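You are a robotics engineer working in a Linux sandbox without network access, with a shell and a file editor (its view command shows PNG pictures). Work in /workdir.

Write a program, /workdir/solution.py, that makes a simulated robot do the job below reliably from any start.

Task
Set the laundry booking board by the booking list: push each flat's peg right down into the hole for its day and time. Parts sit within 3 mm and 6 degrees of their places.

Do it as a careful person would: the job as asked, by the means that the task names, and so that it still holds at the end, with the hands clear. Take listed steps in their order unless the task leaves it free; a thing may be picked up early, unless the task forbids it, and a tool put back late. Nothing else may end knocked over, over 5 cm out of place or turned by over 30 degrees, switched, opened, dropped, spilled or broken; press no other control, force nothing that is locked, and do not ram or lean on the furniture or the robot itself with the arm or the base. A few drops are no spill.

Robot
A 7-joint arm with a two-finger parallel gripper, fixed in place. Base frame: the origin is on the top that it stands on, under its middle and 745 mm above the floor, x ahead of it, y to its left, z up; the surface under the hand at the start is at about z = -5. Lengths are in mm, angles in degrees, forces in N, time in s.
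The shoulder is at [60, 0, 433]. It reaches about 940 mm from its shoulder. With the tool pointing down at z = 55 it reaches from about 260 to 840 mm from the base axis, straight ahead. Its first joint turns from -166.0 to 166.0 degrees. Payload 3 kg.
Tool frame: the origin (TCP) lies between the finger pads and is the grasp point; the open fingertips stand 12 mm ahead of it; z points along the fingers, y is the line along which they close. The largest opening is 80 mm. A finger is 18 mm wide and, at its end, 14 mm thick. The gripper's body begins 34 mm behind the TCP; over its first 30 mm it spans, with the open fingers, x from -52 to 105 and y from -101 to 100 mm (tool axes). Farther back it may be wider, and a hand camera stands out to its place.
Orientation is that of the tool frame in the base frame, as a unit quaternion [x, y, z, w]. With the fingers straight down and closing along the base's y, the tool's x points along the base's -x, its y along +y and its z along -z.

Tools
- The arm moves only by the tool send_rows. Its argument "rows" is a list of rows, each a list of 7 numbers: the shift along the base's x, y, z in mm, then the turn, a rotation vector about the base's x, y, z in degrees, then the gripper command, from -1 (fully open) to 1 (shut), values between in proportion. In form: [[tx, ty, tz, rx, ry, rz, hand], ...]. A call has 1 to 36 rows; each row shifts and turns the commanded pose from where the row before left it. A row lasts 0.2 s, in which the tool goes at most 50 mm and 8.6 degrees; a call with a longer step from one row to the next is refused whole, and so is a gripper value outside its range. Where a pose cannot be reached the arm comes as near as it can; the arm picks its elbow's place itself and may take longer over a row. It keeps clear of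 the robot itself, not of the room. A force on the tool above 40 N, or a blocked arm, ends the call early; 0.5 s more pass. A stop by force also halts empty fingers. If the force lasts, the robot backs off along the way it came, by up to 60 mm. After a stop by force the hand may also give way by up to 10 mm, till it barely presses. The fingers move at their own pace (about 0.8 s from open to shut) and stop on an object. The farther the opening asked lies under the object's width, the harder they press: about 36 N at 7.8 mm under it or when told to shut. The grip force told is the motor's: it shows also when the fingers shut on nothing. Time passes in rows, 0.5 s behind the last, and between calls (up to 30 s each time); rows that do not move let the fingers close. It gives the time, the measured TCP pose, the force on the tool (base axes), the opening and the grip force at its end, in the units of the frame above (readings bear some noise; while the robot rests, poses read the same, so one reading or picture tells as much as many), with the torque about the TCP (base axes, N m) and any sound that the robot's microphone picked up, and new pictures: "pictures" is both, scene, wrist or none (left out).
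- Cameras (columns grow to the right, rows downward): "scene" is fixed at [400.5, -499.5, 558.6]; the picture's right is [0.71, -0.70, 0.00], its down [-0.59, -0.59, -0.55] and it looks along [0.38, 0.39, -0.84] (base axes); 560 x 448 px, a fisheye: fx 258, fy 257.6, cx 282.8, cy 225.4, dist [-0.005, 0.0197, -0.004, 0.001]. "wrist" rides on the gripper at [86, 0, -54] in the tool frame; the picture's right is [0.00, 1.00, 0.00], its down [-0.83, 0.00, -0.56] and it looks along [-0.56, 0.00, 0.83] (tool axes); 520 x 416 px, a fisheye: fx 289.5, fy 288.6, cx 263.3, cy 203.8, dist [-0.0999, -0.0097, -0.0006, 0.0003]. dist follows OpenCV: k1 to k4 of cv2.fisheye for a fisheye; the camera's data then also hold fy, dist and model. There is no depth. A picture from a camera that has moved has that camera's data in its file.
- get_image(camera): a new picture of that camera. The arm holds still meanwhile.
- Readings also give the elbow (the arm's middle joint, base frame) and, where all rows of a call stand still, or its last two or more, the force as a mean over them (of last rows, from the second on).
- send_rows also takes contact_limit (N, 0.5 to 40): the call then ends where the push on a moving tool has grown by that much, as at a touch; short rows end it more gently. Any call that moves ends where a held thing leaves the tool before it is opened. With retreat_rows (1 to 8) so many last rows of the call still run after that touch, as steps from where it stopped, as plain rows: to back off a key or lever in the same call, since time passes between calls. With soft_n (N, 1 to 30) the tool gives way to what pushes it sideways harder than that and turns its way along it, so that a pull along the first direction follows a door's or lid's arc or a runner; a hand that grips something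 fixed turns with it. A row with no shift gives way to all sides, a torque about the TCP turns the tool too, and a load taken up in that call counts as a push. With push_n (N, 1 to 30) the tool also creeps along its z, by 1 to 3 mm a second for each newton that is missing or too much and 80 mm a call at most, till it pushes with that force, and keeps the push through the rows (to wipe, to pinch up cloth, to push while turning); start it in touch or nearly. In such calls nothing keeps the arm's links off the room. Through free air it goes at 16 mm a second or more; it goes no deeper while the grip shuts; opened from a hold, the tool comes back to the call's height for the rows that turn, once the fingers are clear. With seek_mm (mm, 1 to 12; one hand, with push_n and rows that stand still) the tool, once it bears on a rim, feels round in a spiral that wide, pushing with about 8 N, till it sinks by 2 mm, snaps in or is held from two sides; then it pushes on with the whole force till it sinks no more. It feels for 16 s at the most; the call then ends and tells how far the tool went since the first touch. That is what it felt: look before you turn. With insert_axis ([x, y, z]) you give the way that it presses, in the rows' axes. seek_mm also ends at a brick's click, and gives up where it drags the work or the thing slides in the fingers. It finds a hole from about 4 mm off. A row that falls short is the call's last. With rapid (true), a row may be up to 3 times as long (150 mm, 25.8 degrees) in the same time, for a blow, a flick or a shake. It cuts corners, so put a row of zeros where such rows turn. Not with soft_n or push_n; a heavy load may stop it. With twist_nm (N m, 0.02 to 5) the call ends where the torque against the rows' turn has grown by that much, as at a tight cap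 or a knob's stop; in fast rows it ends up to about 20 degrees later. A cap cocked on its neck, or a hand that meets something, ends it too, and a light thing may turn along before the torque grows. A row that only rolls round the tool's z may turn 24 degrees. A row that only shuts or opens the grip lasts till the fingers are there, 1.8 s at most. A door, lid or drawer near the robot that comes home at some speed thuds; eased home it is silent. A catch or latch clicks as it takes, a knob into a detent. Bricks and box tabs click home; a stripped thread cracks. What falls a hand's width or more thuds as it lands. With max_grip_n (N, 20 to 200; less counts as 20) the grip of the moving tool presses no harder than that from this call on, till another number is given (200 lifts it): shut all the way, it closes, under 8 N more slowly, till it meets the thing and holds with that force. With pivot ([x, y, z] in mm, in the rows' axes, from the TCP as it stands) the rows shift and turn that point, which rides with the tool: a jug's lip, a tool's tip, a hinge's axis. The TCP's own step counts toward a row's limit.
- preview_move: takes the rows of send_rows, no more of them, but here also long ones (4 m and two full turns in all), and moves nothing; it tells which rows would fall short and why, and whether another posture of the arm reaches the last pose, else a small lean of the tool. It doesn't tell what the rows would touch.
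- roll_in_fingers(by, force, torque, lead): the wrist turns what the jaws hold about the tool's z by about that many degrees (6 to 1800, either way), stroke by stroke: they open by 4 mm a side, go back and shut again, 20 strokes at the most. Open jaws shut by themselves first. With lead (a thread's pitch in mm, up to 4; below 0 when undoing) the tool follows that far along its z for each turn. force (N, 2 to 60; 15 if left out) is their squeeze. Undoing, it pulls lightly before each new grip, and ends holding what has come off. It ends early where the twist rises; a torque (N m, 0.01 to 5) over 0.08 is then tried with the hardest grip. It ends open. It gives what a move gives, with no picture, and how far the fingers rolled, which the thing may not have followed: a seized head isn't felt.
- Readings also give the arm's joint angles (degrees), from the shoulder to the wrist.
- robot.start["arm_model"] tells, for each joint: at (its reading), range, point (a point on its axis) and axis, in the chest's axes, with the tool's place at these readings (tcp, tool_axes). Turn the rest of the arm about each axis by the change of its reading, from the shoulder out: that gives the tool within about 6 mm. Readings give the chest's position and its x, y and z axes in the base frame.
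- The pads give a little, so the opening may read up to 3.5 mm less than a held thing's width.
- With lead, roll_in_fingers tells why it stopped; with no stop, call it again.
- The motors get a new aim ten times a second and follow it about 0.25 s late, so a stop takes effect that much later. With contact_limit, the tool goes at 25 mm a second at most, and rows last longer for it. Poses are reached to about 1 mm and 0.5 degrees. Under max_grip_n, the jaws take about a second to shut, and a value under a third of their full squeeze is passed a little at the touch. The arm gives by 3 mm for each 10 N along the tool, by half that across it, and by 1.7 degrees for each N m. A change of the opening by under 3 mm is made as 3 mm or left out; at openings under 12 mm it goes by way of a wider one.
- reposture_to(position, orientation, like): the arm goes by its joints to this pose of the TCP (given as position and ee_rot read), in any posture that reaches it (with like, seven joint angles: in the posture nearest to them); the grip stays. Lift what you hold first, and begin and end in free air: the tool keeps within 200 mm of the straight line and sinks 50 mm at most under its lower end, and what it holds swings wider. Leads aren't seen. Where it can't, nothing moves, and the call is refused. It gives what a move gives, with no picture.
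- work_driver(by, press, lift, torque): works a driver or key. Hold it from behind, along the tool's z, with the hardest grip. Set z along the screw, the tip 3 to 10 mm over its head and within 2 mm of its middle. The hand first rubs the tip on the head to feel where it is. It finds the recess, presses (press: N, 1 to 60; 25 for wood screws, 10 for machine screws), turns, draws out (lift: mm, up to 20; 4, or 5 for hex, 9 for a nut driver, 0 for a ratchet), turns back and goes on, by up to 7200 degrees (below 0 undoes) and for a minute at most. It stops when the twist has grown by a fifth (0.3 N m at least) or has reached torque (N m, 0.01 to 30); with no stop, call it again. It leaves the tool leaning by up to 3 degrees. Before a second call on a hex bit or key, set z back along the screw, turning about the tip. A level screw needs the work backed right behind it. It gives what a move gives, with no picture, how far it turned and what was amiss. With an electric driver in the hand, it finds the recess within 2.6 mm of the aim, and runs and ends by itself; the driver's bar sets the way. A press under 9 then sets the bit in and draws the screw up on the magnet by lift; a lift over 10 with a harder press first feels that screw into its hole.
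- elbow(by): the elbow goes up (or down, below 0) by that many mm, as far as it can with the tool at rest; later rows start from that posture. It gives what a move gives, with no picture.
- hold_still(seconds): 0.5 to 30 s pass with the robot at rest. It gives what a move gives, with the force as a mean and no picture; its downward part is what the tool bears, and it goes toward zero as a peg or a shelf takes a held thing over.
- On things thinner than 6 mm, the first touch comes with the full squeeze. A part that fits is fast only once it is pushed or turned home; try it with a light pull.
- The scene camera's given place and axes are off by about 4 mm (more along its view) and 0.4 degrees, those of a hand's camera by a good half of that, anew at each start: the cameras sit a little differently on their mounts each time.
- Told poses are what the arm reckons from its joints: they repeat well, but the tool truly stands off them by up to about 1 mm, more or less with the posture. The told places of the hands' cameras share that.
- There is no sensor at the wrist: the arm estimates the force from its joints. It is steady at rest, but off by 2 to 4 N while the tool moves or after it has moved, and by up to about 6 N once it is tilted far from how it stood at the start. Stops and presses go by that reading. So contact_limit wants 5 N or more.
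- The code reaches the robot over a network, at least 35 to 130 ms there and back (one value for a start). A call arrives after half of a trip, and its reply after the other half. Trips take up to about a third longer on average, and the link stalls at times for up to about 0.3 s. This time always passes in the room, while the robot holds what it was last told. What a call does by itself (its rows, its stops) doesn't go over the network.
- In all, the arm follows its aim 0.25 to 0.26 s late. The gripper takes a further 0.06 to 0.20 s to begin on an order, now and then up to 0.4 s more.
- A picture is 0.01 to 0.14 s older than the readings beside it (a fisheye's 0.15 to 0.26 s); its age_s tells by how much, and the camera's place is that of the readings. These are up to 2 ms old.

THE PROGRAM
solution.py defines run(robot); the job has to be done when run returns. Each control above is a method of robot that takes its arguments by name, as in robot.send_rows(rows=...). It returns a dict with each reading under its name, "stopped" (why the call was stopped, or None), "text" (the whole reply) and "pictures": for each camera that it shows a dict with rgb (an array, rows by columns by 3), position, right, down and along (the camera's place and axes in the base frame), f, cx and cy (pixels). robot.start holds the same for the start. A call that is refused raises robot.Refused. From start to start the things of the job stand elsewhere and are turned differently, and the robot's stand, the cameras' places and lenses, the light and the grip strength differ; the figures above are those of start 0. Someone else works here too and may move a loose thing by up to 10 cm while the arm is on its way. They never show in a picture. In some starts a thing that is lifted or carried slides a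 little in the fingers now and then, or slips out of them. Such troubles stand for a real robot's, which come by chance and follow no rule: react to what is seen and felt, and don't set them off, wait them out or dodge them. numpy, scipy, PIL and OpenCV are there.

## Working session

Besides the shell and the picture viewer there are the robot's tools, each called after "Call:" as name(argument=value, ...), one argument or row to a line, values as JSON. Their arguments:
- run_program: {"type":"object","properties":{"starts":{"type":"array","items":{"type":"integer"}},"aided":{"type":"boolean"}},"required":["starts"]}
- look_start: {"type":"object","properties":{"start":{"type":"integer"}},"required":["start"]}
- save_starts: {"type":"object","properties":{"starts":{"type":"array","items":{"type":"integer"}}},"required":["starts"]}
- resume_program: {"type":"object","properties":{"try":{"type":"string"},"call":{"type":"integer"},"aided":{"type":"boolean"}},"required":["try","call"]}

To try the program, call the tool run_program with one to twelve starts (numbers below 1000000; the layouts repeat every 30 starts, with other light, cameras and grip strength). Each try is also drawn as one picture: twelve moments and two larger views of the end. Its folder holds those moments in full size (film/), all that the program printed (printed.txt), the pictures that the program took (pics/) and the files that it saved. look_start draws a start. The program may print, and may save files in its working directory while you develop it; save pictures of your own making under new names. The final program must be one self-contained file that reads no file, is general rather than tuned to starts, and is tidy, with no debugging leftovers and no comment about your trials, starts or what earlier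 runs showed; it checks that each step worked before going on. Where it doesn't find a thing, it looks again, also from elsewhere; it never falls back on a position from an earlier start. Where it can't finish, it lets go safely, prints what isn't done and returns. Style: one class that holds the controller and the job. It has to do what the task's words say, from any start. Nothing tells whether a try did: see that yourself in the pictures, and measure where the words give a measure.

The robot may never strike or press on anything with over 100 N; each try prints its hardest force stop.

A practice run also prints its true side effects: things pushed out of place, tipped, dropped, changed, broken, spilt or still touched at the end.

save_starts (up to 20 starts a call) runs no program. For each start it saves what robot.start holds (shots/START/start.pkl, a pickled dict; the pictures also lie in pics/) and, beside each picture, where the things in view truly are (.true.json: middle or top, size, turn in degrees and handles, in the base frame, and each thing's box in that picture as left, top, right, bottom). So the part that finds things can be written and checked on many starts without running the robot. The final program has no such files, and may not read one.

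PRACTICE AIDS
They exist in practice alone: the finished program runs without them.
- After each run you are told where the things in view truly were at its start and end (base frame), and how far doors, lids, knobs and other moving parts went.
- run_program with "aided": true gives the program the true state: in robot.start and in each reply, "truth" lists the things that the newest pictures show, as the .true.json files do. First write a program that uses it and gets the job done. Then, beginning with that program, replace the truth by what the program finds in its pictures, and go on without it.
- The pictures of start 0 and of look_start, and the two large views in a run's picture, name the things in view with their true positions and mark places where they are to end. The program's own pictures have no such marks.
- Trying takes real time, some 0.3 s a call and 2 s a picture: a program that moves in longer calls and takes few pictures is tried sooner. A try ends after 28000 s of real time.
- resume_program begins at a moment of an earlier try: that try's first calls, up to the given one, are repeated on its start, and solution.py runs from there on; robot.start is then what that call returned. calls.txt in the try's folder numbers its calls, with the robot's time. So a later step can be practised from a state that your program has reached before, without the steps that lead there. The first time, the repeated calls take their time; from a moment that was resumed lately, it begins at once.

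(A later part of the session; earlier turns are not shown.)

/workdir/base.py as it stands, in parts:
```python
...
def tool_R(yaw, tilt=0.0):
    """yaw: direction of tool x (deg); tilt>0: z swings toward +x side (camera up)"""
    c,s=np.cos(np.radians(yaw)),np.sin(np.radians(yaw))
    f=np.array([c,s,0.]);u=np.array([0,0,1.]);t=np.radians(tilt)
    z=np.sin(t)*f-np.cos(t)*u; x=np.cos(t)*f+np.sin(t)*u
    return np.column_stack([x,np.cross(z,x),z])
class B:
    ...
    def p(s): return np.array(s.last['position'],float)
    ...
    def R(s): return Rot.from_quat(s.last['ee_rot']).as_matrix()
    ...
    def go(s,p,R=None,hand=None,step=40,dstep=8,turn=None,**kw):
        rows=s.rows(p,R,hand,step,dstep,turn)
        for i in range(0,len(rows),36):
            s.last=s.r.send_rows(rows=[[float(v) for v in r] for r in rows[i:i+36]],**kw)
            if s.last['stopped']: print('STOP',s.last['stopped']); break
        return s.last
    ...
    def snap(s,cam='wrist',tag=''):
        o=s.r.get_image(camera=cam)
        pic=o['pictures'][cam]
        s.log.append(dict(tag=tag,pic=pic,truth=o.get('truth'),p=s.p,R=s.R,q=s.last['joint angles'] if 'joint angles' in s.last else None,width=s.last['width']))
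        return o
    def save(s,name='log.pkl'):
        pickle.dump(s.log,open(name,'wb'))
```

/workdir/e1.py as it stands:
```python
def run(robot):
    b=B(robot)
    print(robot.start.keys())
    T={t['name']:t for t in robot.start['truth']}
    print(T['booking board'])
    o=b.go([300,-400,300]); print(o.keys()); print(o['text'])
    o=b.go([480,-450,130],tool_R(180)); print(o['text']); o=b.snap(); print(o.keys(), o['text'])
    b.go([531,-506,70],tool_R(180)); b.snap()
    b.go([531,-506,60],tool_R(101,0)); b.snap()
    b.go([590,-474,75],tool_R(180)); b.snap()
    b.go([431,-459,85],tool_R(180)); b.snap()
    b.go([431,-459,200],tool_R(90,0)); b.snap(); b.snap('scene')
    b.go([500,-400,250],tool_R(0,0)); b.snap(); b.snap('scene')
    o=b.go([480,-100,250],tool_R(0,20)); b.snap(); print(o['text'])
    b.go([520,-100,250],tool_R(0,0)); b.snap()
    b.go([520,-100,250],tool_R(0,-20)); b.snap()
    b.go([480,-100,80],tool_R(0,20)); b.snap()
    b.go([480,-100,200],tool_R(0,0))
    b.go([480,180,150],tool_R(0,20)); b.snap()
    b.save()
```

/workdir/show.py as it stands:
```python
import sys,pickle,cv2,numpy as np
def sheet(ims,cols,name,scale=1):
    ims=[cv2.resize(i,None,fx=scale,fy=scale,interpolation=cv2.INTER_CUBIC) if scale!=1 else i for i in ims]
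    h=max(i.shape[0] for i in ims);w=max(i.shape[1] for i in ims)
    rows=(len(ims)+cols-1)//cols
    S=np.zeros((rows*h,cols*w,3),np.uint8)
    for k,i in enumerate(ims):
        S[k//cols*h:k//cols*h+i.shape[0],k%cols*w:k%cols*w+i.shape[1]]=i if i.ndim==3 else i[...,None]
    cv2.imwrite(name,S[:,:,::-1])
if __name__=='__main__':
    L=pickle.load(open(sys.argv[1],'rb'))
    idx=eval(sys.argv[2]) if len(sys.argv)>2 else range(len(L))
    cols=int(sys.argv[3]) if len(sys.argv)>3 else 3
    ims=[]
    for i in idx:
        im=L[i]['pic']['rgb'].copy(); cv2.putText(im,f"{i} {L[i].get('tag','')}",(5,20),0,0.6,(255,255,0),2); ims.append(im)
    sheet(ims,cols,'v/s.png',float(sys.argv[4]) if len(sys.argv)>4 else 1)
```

View /workdir/v/s.png

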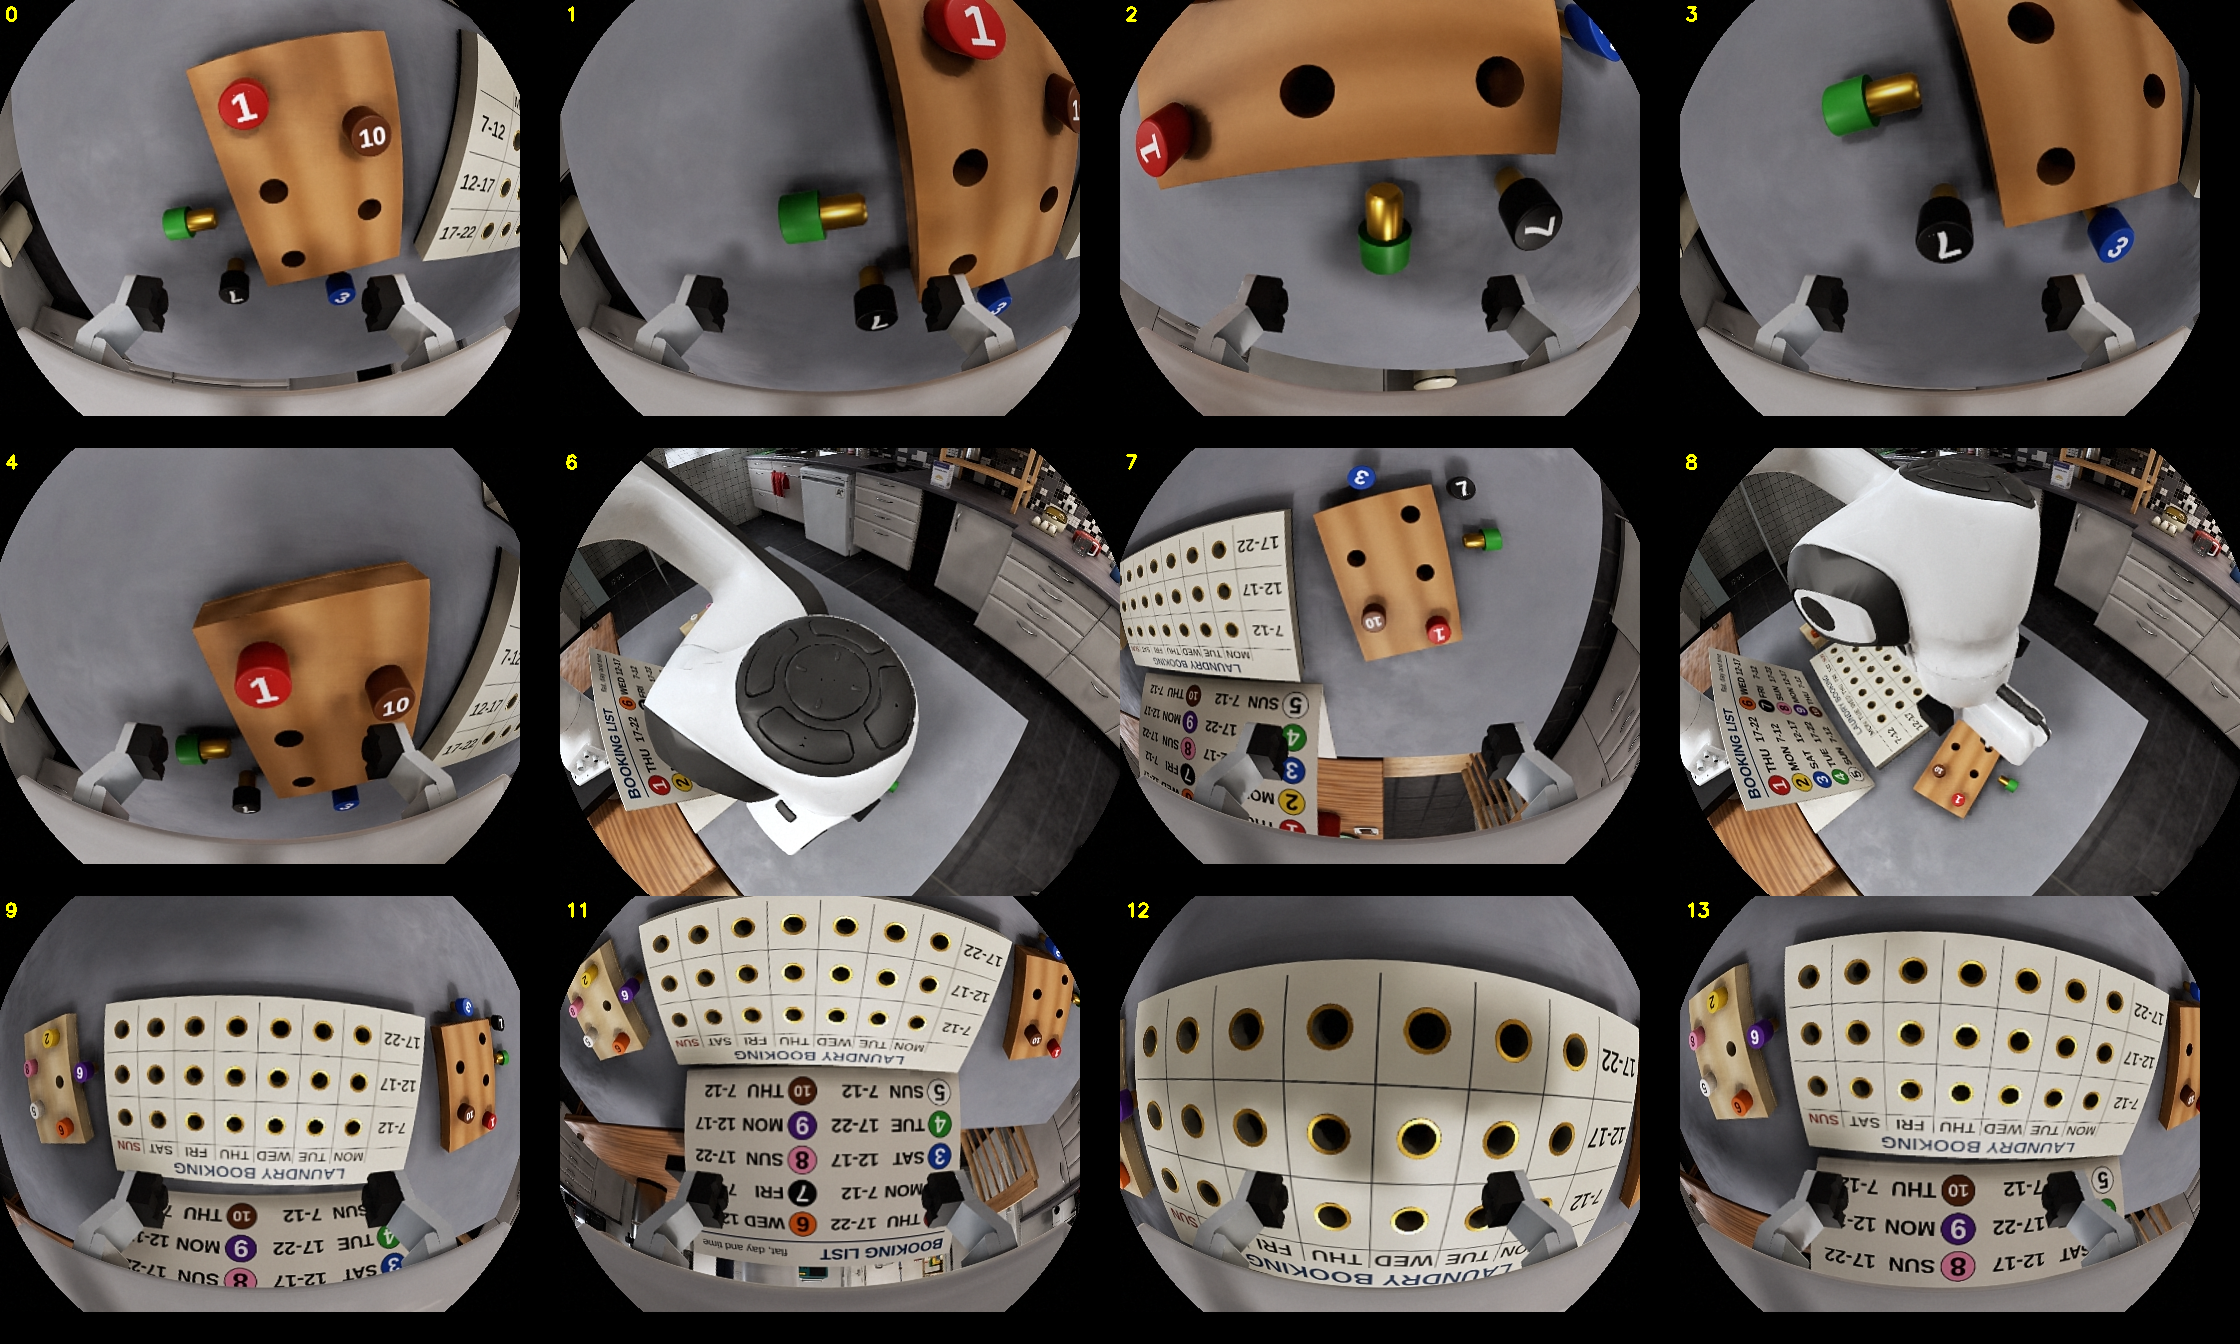

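View /workdir/runs/004_start0/film.png

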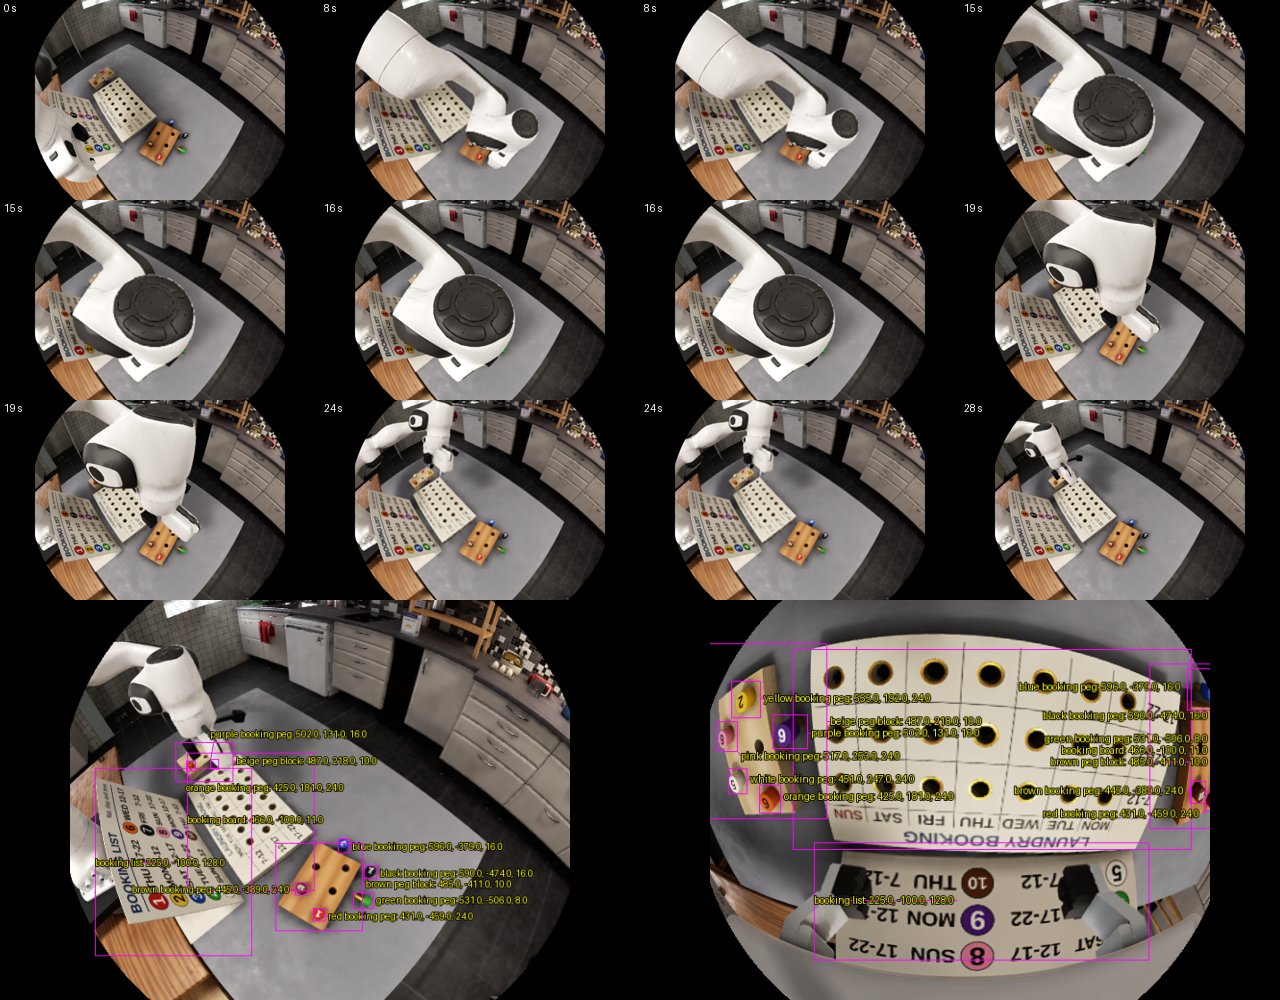

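```bash
cd /workdir; cat > cam.py <<'E'
import numpy as np, cv2
class Cam:
    def __init__(s,pic):
        s.rgb=pic['rgb']; s.p=np.array(pic['position'],float)
        s.R=np.column_stack([pic['right'],pic['down'],pic['along']]).astype(float)
        s.f=np.array([pic['f'],pic.get('fy',pic['f'])]); s.c=np.array([pic['cx'],pic['cy']]); s.k=np.array(pic['dist'])
    def proj(s,P):
        Q=(np.asarray(P,float)-s.p)@s.R
        r=np.hypot(Q[...,0],Q[...,1])+1e-9; t=np.arctan2(r,Q[...,2]); t2=t*t
        d=t*(1+t2*(s.k[0]+t2*(s.k[1]+t2*(s.k[2]+t2*s.k[3]))))
        return Q[...,:2]*(d/r)[...,None]*s.f+s.c
    def ray(s,uv):
        m=(np.asarray(uv,float)-s.c)/s.f; d=np.linalg.norm(m,axis=-1)+1e-12
        ts=np.linspace(0,1.5,600); t2=ts*ts; ds=ts*(1+t2*(s.k[0]+t2*(s.k[1]+t2*(s.k[2]+t2*s.k[3]))))
        t=np.interp(d,ds,ts)
        return np.concatenate([m*(np.sin(t)/d)[...,None],np.cos(t)[...,None]],-1)@s.R.T
    def onz(s,uv,z):
        r=s.ray(uv); return s.p+r*((z-s.p[2])/r[...,2])[...,None]
    def ortho(s,o,ex,ey,xs,ys):
        P=np.array(o)+xs[None,:,None]*np.array(ex)+ys[:,None,None]*np.array(ey)
        uv=s.proj(P).astype(np.float32)
        return cv2.remap(s.rgb,uv[...,0],uv[...,1],cv2.INTER_CUBIC)
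E
cat > m1.py <<'E'
from cam import *; from show import sheet; import pickle
L=pickle.load(open('runs/004_start0/log.pkl','rb'))
a=np.radians(88); ex=np.array([np.cos(a),np.sin(a),0]); ey=np.array([-np.sin(a),np.cos(a),0])
ims=[]
for i in (9,10,13,12):
    c=Cam(L[i]['pic'])
    xs=np.arange(-210,210,.5); ys=np.arange(125,-125,-.5)
    im=c.ortho([466,-100,27],ex,ey,xs,ys)
    g=im.max(2); m=(g<55).astype(np.uint8); m=cv2.morphologyEx(m,cv2.MORPH_OPEN,np.ones((9,9),np.uint8))
    n,l,st,ce=cv2.connectedComponentsWithStats(m)
    print(i,sorted([(round(-210+.5*ce[k,0],1),round(125-.5*ce[k,1],1),round(np.sqrt(st[k,4]/np.pi),1)) for k in range(1,n) if 400<st[k,4]<1500],key=lambda t:(round(t[1]/30),t[0])).__repr__().replace('np.float64',''))
    cv2.rectangle(im,(30,30),(810,470),(255,0,0),1)
    ims.append(im)
sheet(ims,2,'v/s.png')
E
python3 m1.py
```

```text
9 [((-207.5), (-97.9), (16.1)), ((-107.5), (-76.8), (15.7)), ((-61.9), (-77.1), (15.9)), ((-16.3), (-77.3), (16.1)), ((29.1), (-77.6), (16.3)), ((74.7), (-77.7), (16.5)), ((120.2), (-77.8), (16.1)), ((166.1), (-78.4), (16.2)), ((-106.7), (-23.1), (15.4)), ((-61.2), (-23.3), (15.5)), ((-15.8), (-23.9), (15.4)), ((29.6), (-24.2), (15.5)), ((75.2), (-24.8), (15.8)), ((120.7), (-24.6), (16.2)), ((166.4), (-24.6), (16.1)), ((-106.4), (30.3), (15.3)), ((-61.0), (29.9), (15.0)), ((-15.3), (29.6), (14.8)), ((30.3), (29.4), (15.6)), ((75.7), (29.0), (15.8)), ((121.1), (28.8), (16.1)), ((167.2), (29.0), (16.8)), ((-121.1), (112.9), (13.9))]
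10 [((-106.3), (-76.8), (16.0)), ((-60.9), (-77.0), (15.6)), ((-15.6), (-77.3), (15.7)), ((29.9), (-77.6), (15.9)), ((75.5), (-78.0), (16.1)), ((121.0), (-78.2), (16.2)), ((166.1), (-78.1), (14.9)), ((-105.5), (-23.6), (15.1)), ((-60.4), (-23.8), (14.8)), ((-15.0), (-24.3), (14.9)), ((30.5), (-24.5), (15.3)), ((75.9), (-24.7), (15.7)), ((121.3), (-24.9), (16.1)), ((167.6), (-24.9), (15.9)), ((-104.8), (29.3), (14.3)), ((-59.7), (29.4), (14.4)), ((-14.6), (29.3), (14.7)), ((30.7), (29.0), (14.7)), ((76.3), (28.7), (15.4)), ((121.8), (28.5), (15.7)), ((167.7), (28.7), (16.7)), ((-19.6), (109.5), (14.7))]
13 [((-106.7), (-76.5), (16.1)), ((-61.7), (-76.8), (16.1)), ((-16.2), (-77.1), (16.3)), ((29.2), (-77.4), (16.4)), ((74.7), (-77.8), (16.5)), ((119.8), (-78.1), (16.2)), ((165.3), (-78.0), (15.5)), ((-106.1), (-23.2), (16.4)), ((-60.8), (-23.5), (16.1)), ((-15.4), (-23.9), (15.7)), ((29.8), (-24.2), (15.6)), ((75.1), (-24.5), (16.0)), ((120.5), (-25.0), (16.2)), ((166.1), (-25.0), (16.0)), ((-105.4), (29.8), (15.8)), ((-60.2), (29.6), (15.3)), ((-15.0), (29.4), (15.3)), ((30.4), (28.9), (15.4)), ((75.8), (28.5), (15.5)), ((121.0), (28.2), (15.9)), ((166.6), (28.2), (16.3))]
12 [((-28.7), (-113.4), (14.3)), ((-108.0), (-75.9), (16.0)), ((-63.0), (-76.7), (16.8)), ((-17.7), (-77.0), (17.2)), ((27.5), (-77.5), (17.7)), ((73.0), (-78.1), (17.3)), ((118.2), (-78.6), (16.5)), ((163.9), (-79.3), (16.1)), ((197.3), (-55.3), (18.9)), ((-202.4), (-31.2), (15.6)), ((-107.2), (-23.1), (16.3)), ((-62.2), (-23.6), (16.1)), ((-17.3), (-24.2), (15.8)), ((27.5), (-24.2), (17.2)), ((73.1), (-24.9), (16.3)), ((118.8), (-25.2), (16.3)), ((163.3), (-25.0), (14.1)), ((204.8), (-28.5), (19.8)), ((-16.5), (29.0), (15.9)), ((28.7), (28.6), (16.0)), ((119.3), (27.8), (16.4)), ((164.2), (27.9), (14.7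))]
```

View /workdir/v/s.png

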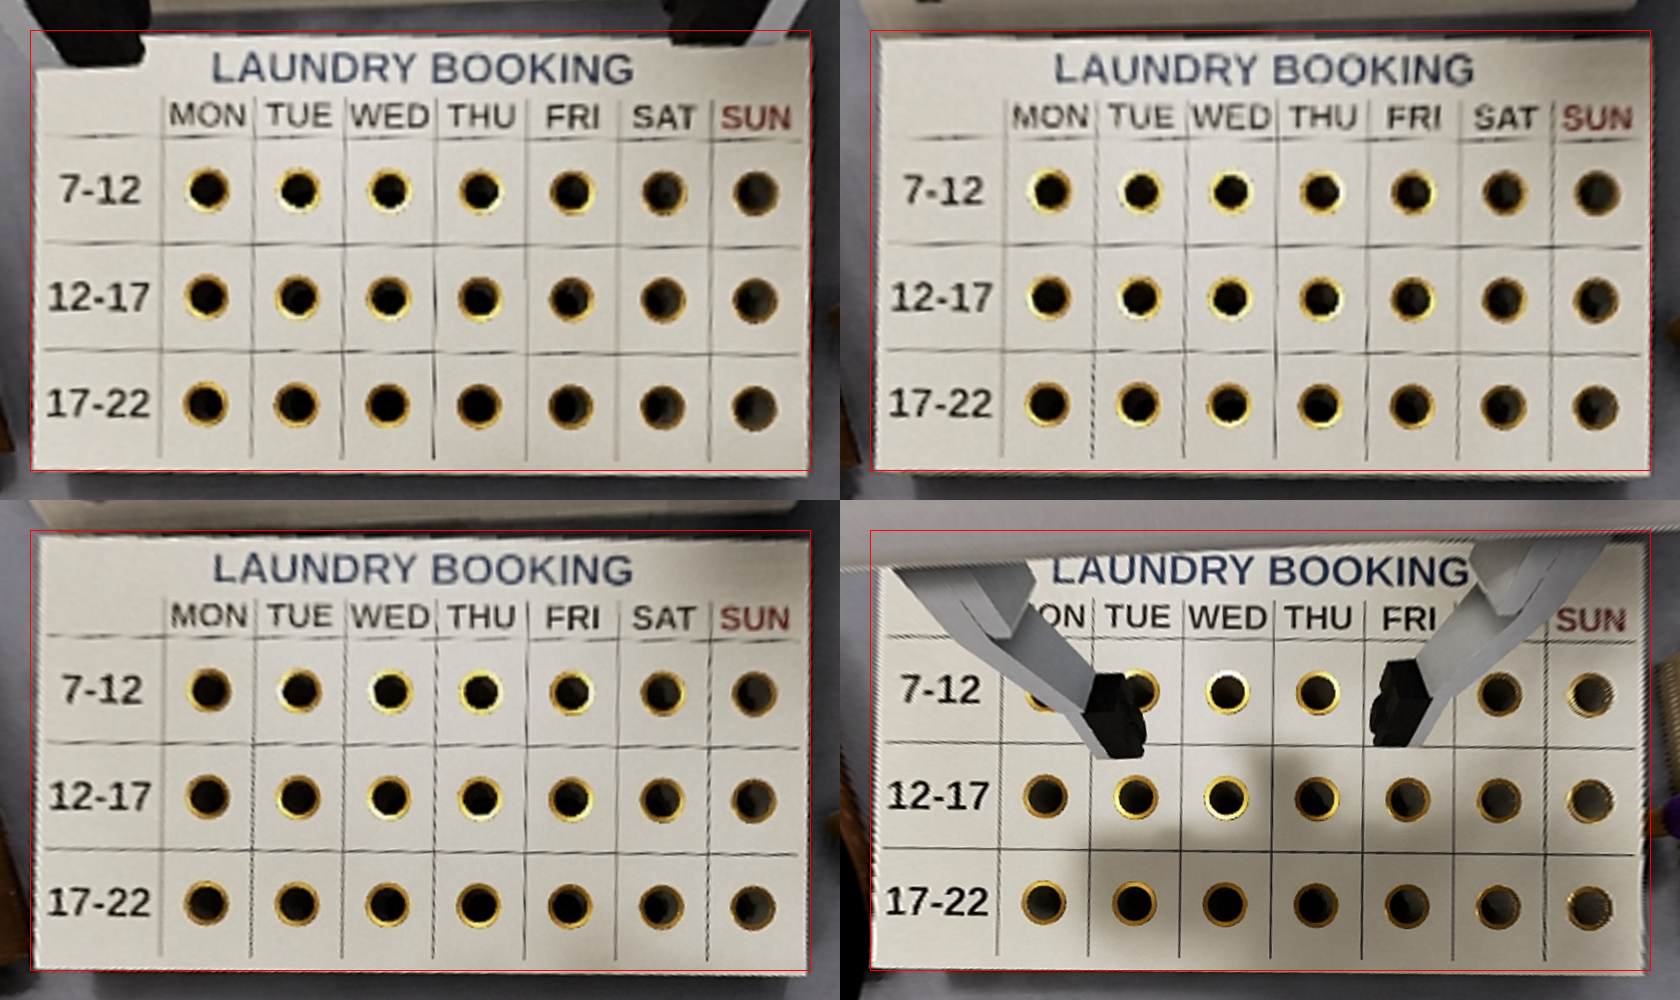

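```bash
cd /workdir; cat > tr.py <<'E'
import json,pickle,numpy as np
def truth(s):
    T={}
    for c in ['scene','wrist']:
        for t in json.load(open(f'/workdir/shots/{s}/pics/000_{c}.true.json'))['things']: T[t['name']]=t
    return T
def start(s): return pickle.load(open(f'/workdir/shots/{s}/start.pkl','rb'))
E
cat > m2.py <<'E'
from cam import *; from show import sheet; from tr import *
ims=[]
for s in [0,1,4,6,7,9,16,21,22,25,26,28]:
    T=truth(s); d=start(s); c=Cam(d['pictures']['scene'])
    b=T['booking board']; a=np.radians(b['yaw']); ex=np.array([np.cos(a),np.sin(a),0]); ey=np.array([-np.sin(a),np.cos(a),0])
    o=np.array([*b['centre'][:2],b['foot_top_z'][0]])
    im=c.ortho(o,ex,ey,np.arange(-800,800,4.),np.arange(700,-600,-4.))
    def px(P): q=np.array(P)-o; return (int((q@ex+800)/4),int((700-q@ey)/4))
    cv2.circle(im,px([60,0,0]),4,(255,0,0),-1); cv2.circle(im,px([60,0,0]),int(780/4),(255,0,0),1)
    cv2.line(im,px([60,0,0]),px([160,0,0]),(255,0,0),1)
    for k in range(-800,800,200): cv2.line(im,((k+800)//4,0),((k+800)//4,8),(0,255,0),1)
    for k in range(-600,700,200): cv2.line(im,(0,(700-k)//4),(8,(700-k)//4),(0,255,0),1)
    cv2.putText(im,str(s),(15,30),0,0.8,(255,255,0),2); ims.append(im)
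sheet(ims,4,'v/s.png')
for s in range(30):
    T=truth(s); b=T['booking board']; a=np.radians(b['yaw']); R=np.array([[np.cos(a),np.sin(a)],[-np.sin(a),np.cos(a)]])
    f=lambda p:tuple(int(v) for v in R@(np.array(p[:2])-b['centre'][:2]))
    print(s,'base',f([60,0]),int(-b['yaw']),[(n[:7],f(t['centre']),int(t['yaw']-b['yaw'])) for n,t in T.items() if 'booking peg' not in n and 'board' not in n])
E
python3 m2.py
```

```text
0 base (85, 409) -88 [('booking', (-8, 240), 2), ('brown p', (-310, -29), 17)]
1 base (157, 497) -135 [('beige p', (310, 4), 5), ('booking', (11, 241), 3)]
2 base (158, 454) -92 [('beige p', (299, -24), 3)]
3 base (107, 497) -135 [('booking', (-11, 255), 2), ('brown p', (-299, 0), 0)]
4 base (-338, -343) 3 [('beige p', (284, 0), 3), ('booking', (-34, 245), 2)]
5 base (135, 425) -137 [('beige p', (345, -21), -4), ('booking', (-28, 242), -1)]
6 base (57, 448) -135 [('booking', (-40, 207), 0), ('beige p', (300, 0), 0)]
7 base (110, 414) -92 [('beige p', (319, -18), -7), ('booking', (36, 240), -3)]
8 base (241, 422) -138 [('beige p', (316, 6), -6), ('booking', (4, 246), -4)]
9 base (412, -263) 91 [('booking', (-23, 234), 2), ('beige p', (308, -15), 1)]
10 base (156, 497) -135 [('beige p', (340, 1), -1)]
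11 base (183, 477) -136 [('booking', (67, 235), -1), ('brown p', (-294, 0), 4)]
12 base (128, 469) -139 [('beige p', (281, -31), -6), ('booking', (4, 234), -4)]
13 base (153, 432) -134 [('booking', (-92, 232), 1), ('brown p', (-292, -36), -6)]
14 base (74, 492) -132 [('beige p', (292, 5), 3), ('booking', (-15, 250), 3)]
15 base (90, 485) -135 [('beige p', (289, -25), -10), ('booking', (-26, 229), -1)]
16 base (-400, -249) 90 [('booking', (-9, 259), 0), ('brown p', (-300, 45), 0)]
17 base (174, 479) -136 [('beige p', (308, -20), -1)]
18 base (107, 497) -135 [('booking', (-25, 244), 3), ('brown p', (-312, -7), -7)]
19 base (78, 474) -133 [('booking', (-19, 227), 2), ('brown p', (-334, -25), -4)]
20 base (186, 426) -87 [('beige p', (309, 2), 3), ('booking', (-6, 247), 3)]
21 base (9, -280) 89 [('brown p', (-309, -31), 0), ('booking', (17, 224), -1)]
22 base (151, -292) 131 [('booking', (16, 241), -4), ('beige p', (312, -35), -4)]
23 base (195, 495) -134 [('beige p', (296, 0), 1), ('booking', (38, 241), 2)]
24 base (194, 465) -139 [('booking', (19, 234), -4), ('brown p', (-296, 0), -4)]
25 base (156, 497) -135 [('booking', (-47, 242), 0), ('brown p', (-293, -6), -3)]
26 base (204, -264) 92 [('brown p', (-287, -11), -5)]
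27 base (142, 428) -133 [('booking', (-8, 230), 2), ('brown p', (-307, -33), 5)]
28 base (-424, -336) 2 [('brown p', (-295, -21), 2), ('booking', (15, 236), 1)]
29 base (103, 421) -88 [('beige p', (339, 5), 1)]
```

View /workdir/v/s.png

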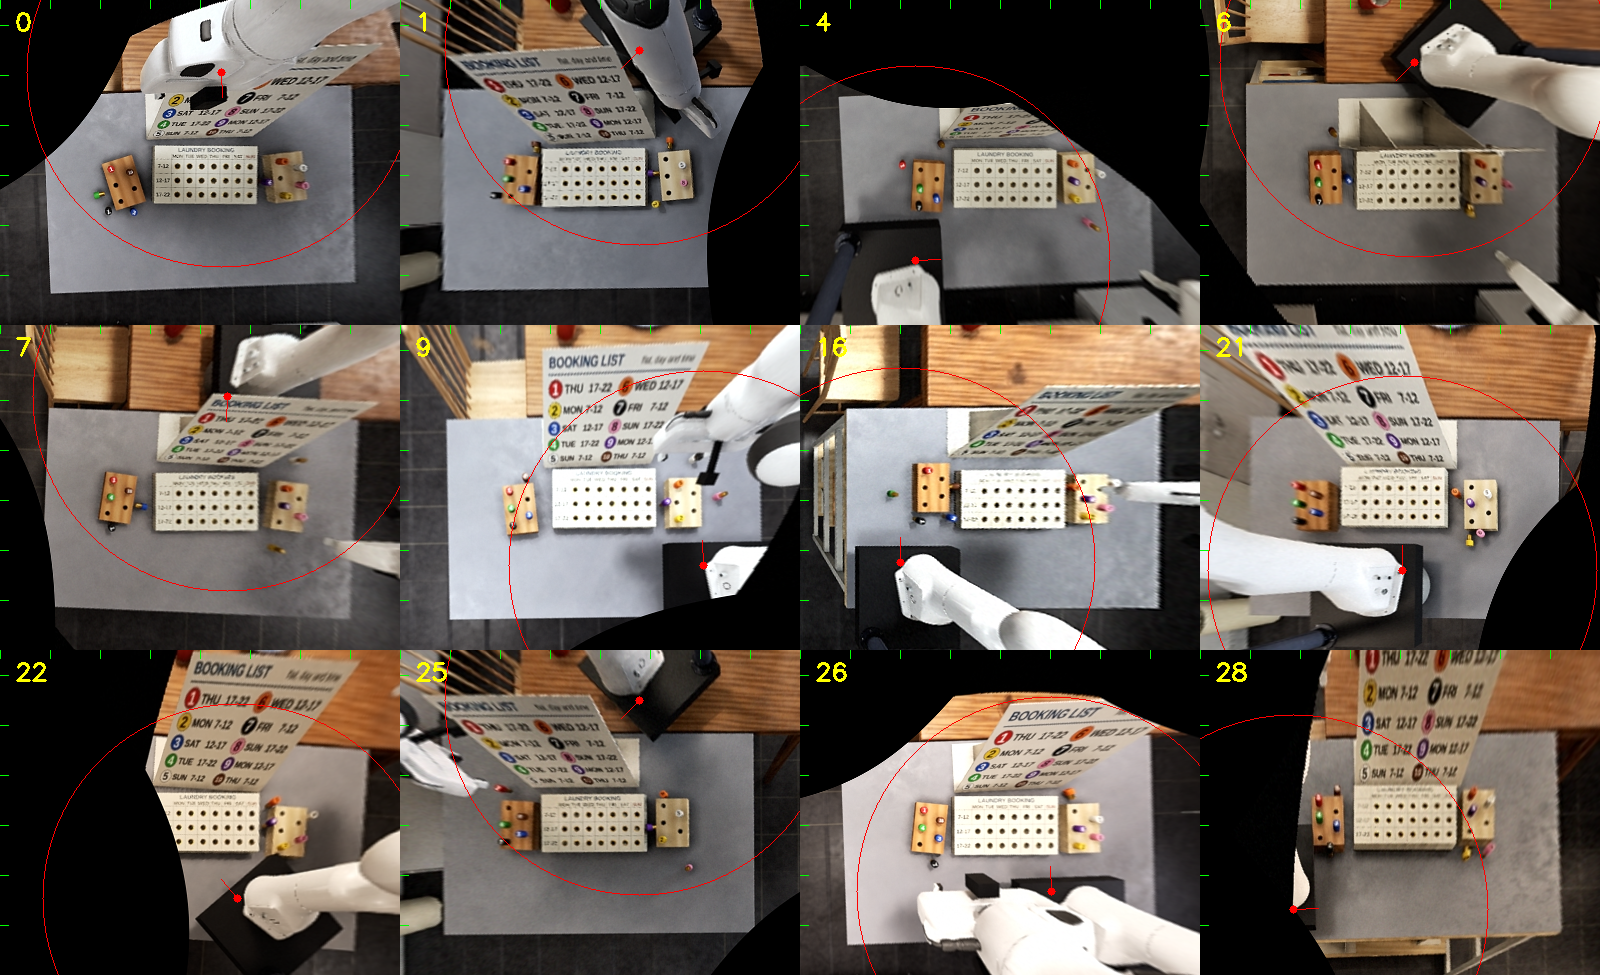

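```bash
cd /workdir; cat > kin.py <<'E'
import numpy as np
DH=[(0,333,0),(0,0,-90),(0,316,90),(82.5,0,90),(-82.5,384,-90),(0,0,90),(88,0,90)]
def fk(J):
    J=np.asarray(J,float); q=np.radians(J*[1,1,1,-1,1,-1,1]+[0,0,0,0,0,180,45])
    T=np.eye(4); T[:3,3]=[60,0,100]; out=[]
    for (a,d,al),t in zip(DH,q):
        ca,sa=np.cos(np.radians(al)),np.sin(np.radians(al)); c,s=np.cos(t),np.sin(t)
        T=T@np.array([[c,-s,0,a],[s*ca,c*ca,-sa,-sa*d],[s*sa,c*sa,ca,ca*d],[0,0,0,1]]); out.append(T)
    t=np.radians(135); c,s=np.cos(t),np.sin(t)
    out.append(T@np.array([[c,-s,0,0],[s,c,0,0],[0,0,1,207],[0,0,0,1]]))
    return out
E
cat > m3.py <<'E'
from kin import *; from tr import *; from cam import *; from show import sheet
np.set_printoptions(precision=2,suppress=True)
L=pickle.load(open('runs/004_start0/log.pkl','rb'))
for l in L[::2]:
    F=fk(l['q']); print(l['q'],F[-1][:3,3]-l['p'],np.abs(F[-1][:3,:3]-l['R']).max().round(3),F[3][:3,3])
ims=[]
for s in [4,6,11,13,21,22,25,16]:
    c=Cam(start(s)['pictures']['scene'])
    im=c.ortho([0,0,100],[1,0,0],[0,1,0],np.arange(-400,400,2.),np.arange(400,-400,-2.))
    for k in range(0,400,50): cv2.line(im,(k,0),(k,400),(0,160,0),1); cv2.line(im,(0,k),(400,k),(0,160,0),1)
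    ims.append(im)
sheet(ims,4,'v/s.png')
E
python3 m3.py
cat > e2.py <<'E'
def run(robot):
    b=B(robot)
    b.go([400,100,320],hand=0.2); 
    for yaw,tilts in ((180,[0,-15,-25,-35,-45]),(90,[30,45,55,62,70,78])):
      for t in tilts:
        R=tool_R(yaw,t); P=np.array([480,0,110.]) if yaw==180 else np.array([480,100,110.])
        o=b.go(P,R)
        o=b.go([P[0],P[1],75 if t<0 or t>60 else 45],R)
        o=b.go([P[0],P[1],-5],R,step=3,contact_limit=6)
        print(yaw,t,o['stopped'],o['position'],o['ft_force'],o['torque'],o['joint angles'])
        if t in(-35,62): b.snap(); b.snap('scene')
        b.go(P)
    b.save()
E
cat base.py e2.py > solution.py
```

```text
[-47.7, 39.0, 0.7, 110.7, -0.9, 30.5, -46.2] [-0.56 -0.42 -0.34] 0.001 [ 237.73 -193.83  626.66]
[-35.3, 59.3, -13.5, 85.6, 19.5, 37.3, 21.6] [ 0.01 -0.55  0.82] 0.001 [ 304.05 -196.4   525.35]
[-52.7, 42.1, 1.4, 114.7, -1.7, 22.8, -50.0] [-0.44  0.24 -0.34] 0.002 [ 227.07 -215.98  612.17]
[-32.2, 28.7, -18.8, 118.0, 16.0, 35.8, 28.0] [0.24 0.03 0.58] 0.002 [ 232.21 -139.87  672.67]
[-0.5, 29.8, -43.7, 116.1, 29.1, 45.3, 118.5] [ 0.22 -0.71  0.5 ] 0.002 [268.3  -58.82 677.57]
[74.0, 75.8, -90.0, 136.0, 79.9, 79.8, 119.0] [-0.39  0.08  0.07] 0.0 [223.74 271.74 510.52]
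[72.9, 78.3, -61.8, 144.6, 129.0, 60.3, 97.0] [-0.05 -1.01  0.49] 0.003 [222.8  281.93 458.91]
```

View /workdir/v/s.png

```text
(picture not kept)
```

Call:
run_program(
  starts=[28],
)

```text
start 28: the program ran to its end; ended at 91 s after 52 calls; force stops 0; side effects: none; picture: runs/005_start28/film.png
truly, at the start (base frame, mm): booking board middle [496.0, 321.0, 16.0], turned -2.0 degrees; red booking peg middle [168.0, 375.0, 29.0], turned 0.0 degrees; yellow booking peg middle [738.0, 184.0, 13.0], turned -178.0 degrees; blue booking peg middle [232.0, 277.0, 29.0], turned 0.0 degrees; green booking peg middle [168.0, 310.0, 29.0], turned 0.0 degrees; white booking peg middle [810.0, 347.0, 29.0], turned -2.0 degrees; orange booking peg middle [748.0, 381.0, 29.0], turned -2.0 degrees; black booking peg middle [205.0, 203.0, 21.0], turned 180.0 degrees; pink booking peg middle [811.0, 178.0, 21.0], turned -162.0 degrees; purple booking peg middle [745.0, 316.0, 29.0], turned -2.0 degrees; brown booking peg middle [239.0, 417.0, 21.0], turned 102.0 degrees; brown peg block middle [200.0, 310.0, 15.0], turned 0.0 degrees; booking list middle [520.0, 557.0, 133.0], turned -1.0 degrees
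truly, at the end (base frame, mm): booking board middle [496.0, 321.0, 16.0], turned -2.0 degrees; red booking peg middle [168.0, 375.0, 29.0], turned 0.0 degrees; yellow booking peg middle [738.0, 184.0, 13.0], turned -178.0 degrees; blue booking peg middle [232.0, 277.0, 29.0], turned 0.0 degrees; green booking peg middle [168.0, 310.0, 29.0], turned 0.0 degrees; white booking peg middle [810.0, 347.0, 29.0], turned -2.0 degrees; orange booking peg middle [748.0, 381.0, 29.0], turned -2.0 degrees; black booking peg middle [205.0, 203.0, 21.0], turned 180.0 degrees; pink booking peg middle [811.0, 178.0, 21.0], turned -162.0 degrees; purple booking peg middle [745.0, 316.0, 29.0], turned -2.0 degrees; brown booking peg middle [239.0, 417.0, 21.0], turned 102.0 degrees; brown peg block middle [200.0, 310.0, 15.0], turned 0.0 degrees; beige peg block middle [777.0, 315.0, 15.0], turned -2.0 degrees
.4, 2.8, -32.1, -2.4]
STOP stopped in row 12: the force on the tool changed by as much as was asked; the commanded pose now lies on the row's line, as far along as the tool got
90 30 stopped in row 12: the force on the tool changed by as much as was asked; the commanded pose now lies on the row's line, as far along as the tool got [480.6, 99.3, 15.1] [0.6, -1.7, 2.3] [0.02, 0.16, 0.2] [-32.8, 53.0, 36.2, 135.7, 41.7, 2.7, 40.2]
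STOP stopped in row 12: the force on the tool changed by as much as was asked; the commanded pose now lies on the row's line, as far along as the tool got
90 45 stopped in row 12: the force on the tool changed by as much as was asked; the commanded pose now lies on the row's line, as far along as the tool got [480.7, 99.7, 15.1] [0.8, -2.0, 1.3] [0.09, 0.33, 0.23] [-43.5, 58.5, 39.4, 132.7, 45.5, 14.1, 28.3]
STOP stopped in row 12: the force on the tool changed by as much as was asked; the commanded pose now lies on the row's line, as far along as the tool got
90 55 stopped in row 12: the force on the tool changed by as much as was asked; the commanded pose now lies on the row's line, as far along as the tool got [480.9, 100.3, 16.6] [0.2, 0.5, 1.8] [-0.02, 0.23, 0.15] [-48.0, 61.8, 39.0, 130.0, 44.6, 23.8, 24.6]
STOP stopped in row 19: the force on the tool changed by as much as was asked; the commanded pose now lies on the row's line, as far along as the tool got
90 62 stopped in row 19: the force on the tool changed by as much as was asked; the commanded pose now lies on the row's line, as far along as the tool got [480.0, 100.5, 24.8] [-0.6, -2.3, 3.3] [-0.09, 0.1, 0.06] [-51.2, 63.5, 39.1, 128.8, 44.1, 30.5, 22.6]
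STOP stopped in row 16: the force on the tool changed by as much as was asked; the commanded pose now lies on the row's line, as far along as the tool got
90 70 stopped in row 16: the force on the tool changed by as much as was asked; the commanded pose now lies on the row's line, as far along as the tool got [481.0, 100.2, 33.8] [-0.5, -1.1, 3.2] [-0.07, 0.24, 0.06] [-54.2, 66.1, 38.7, 126.5, 43.0, 38.9, 22.0]
STOP stopped in row 13: the force on the tool changed by as much as was asked; the commanded pose now lies on the row's line, as far along as the tool got
90 78 stopped in row 13: the force on the tool changed by as much as was asked; the commanded pose now lies on the row's line, as far along as the tool got [480.3, 100.2, 41.1] [0.2, -0.7, 1.6] [-0.01, 0.13, 0.21] [-56.2, 68.8, 38.0, 123.9, 41.7, 46.9, 21.1]
```

```bash
cd /workdir; grep -v ^STOP runs/005_start28/printed.txt | sed 's/stopped in row \([0-9]*\): the force on the tool changed by as much as was asked; the commanded pose now lies on the row.s line, as far along as the tool got/touch/'; python3 show.py runs/005_start28/log.pkl "[0,1,2,3]" 4
```

```text
180 0 touch [480.8, -0.3, 12.5] [0.5, -1.1, 2.6] [0.11, 0.12, 0.04] [8.3, 43.8, 0.7, 136.7, 48.8, -0.7, -39.6]
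180 -15 touch [479.9, -2.0, 14.4] [1.2, -0.5, 3.7] [0.15, 0.33, 0.09] [-22.4, 52.9, 26.2, 142.1, 35.7, -33.0, -42.1]
180 -25 None [488.0, -0.4, 55.4] [0.2, -0.5, 2.2] [0.22, 0.24, 0.04] [-3.5, 42.5, 4.0, 149.9, 4.4, -33.1, -5.3]
180 -35 None [498.3, 0.6, 63.8] [-0.4, 0.7, 1.7] [0.02, 0.23, 0.14] [-0.3, 41.5, 0.7, 149.6, 1.1, -33.3, -1.1]
180 -45 None [500.2, 0.7, 101.2] [-0.7, -1.1, 3.7] [-0.02, 0.2, 0.01] [-1.3, 34.7, 2.0, 153.4, 2.8, -32.1, -2.4]
90 30 touch [480.6, 99.3, 15.1] [0.6, -1.7, 2.3] [0.02, 0.16, 0.2] [-32.8, 53.0, 36.2, 135.7, 41.7, 2.7, 40.2]
90 45 touch [480.7, 99.7, 15.1] [0.8, -2.0, 1.3] [0.09, 0.33, 0.23] [-43.5, 58.5, 39.4, 132.7, 45.5, 14.1, 28.3]
90 55 touch [480.9, 100.3, 16.6] [0.2, 0.5, 1.8] [-0.02, 0.23, 0.15] [-48.0, 61.8, 39.0, 130.0, 44.6, 23.8, 24.6]
90 62 touch [480.0, 100.5, 24.8] [-0.6, -2.3, 3.3] [-0.09, 0.1, 0.06] [-51.2, 63.5, 39.1, 128.8, 44.1, 30.5, 22.6]
90 70 touch [481.0, 100.2, 33.8] [-0.5, -1.1, 3.2] [-0.07, 0.24, 0.06] [-54.2, 66.1, 38.7, 126.5, 43.0, 38.9, 22.0]
90 78 touch [480.3, 100.2, 41.1] [0.2, -0.7, 1.6] [-0.01, 0.13, 0.21] [-56.2, 68.8, 38.0, 123.9, 41.7, 46.9, 21.1]
```

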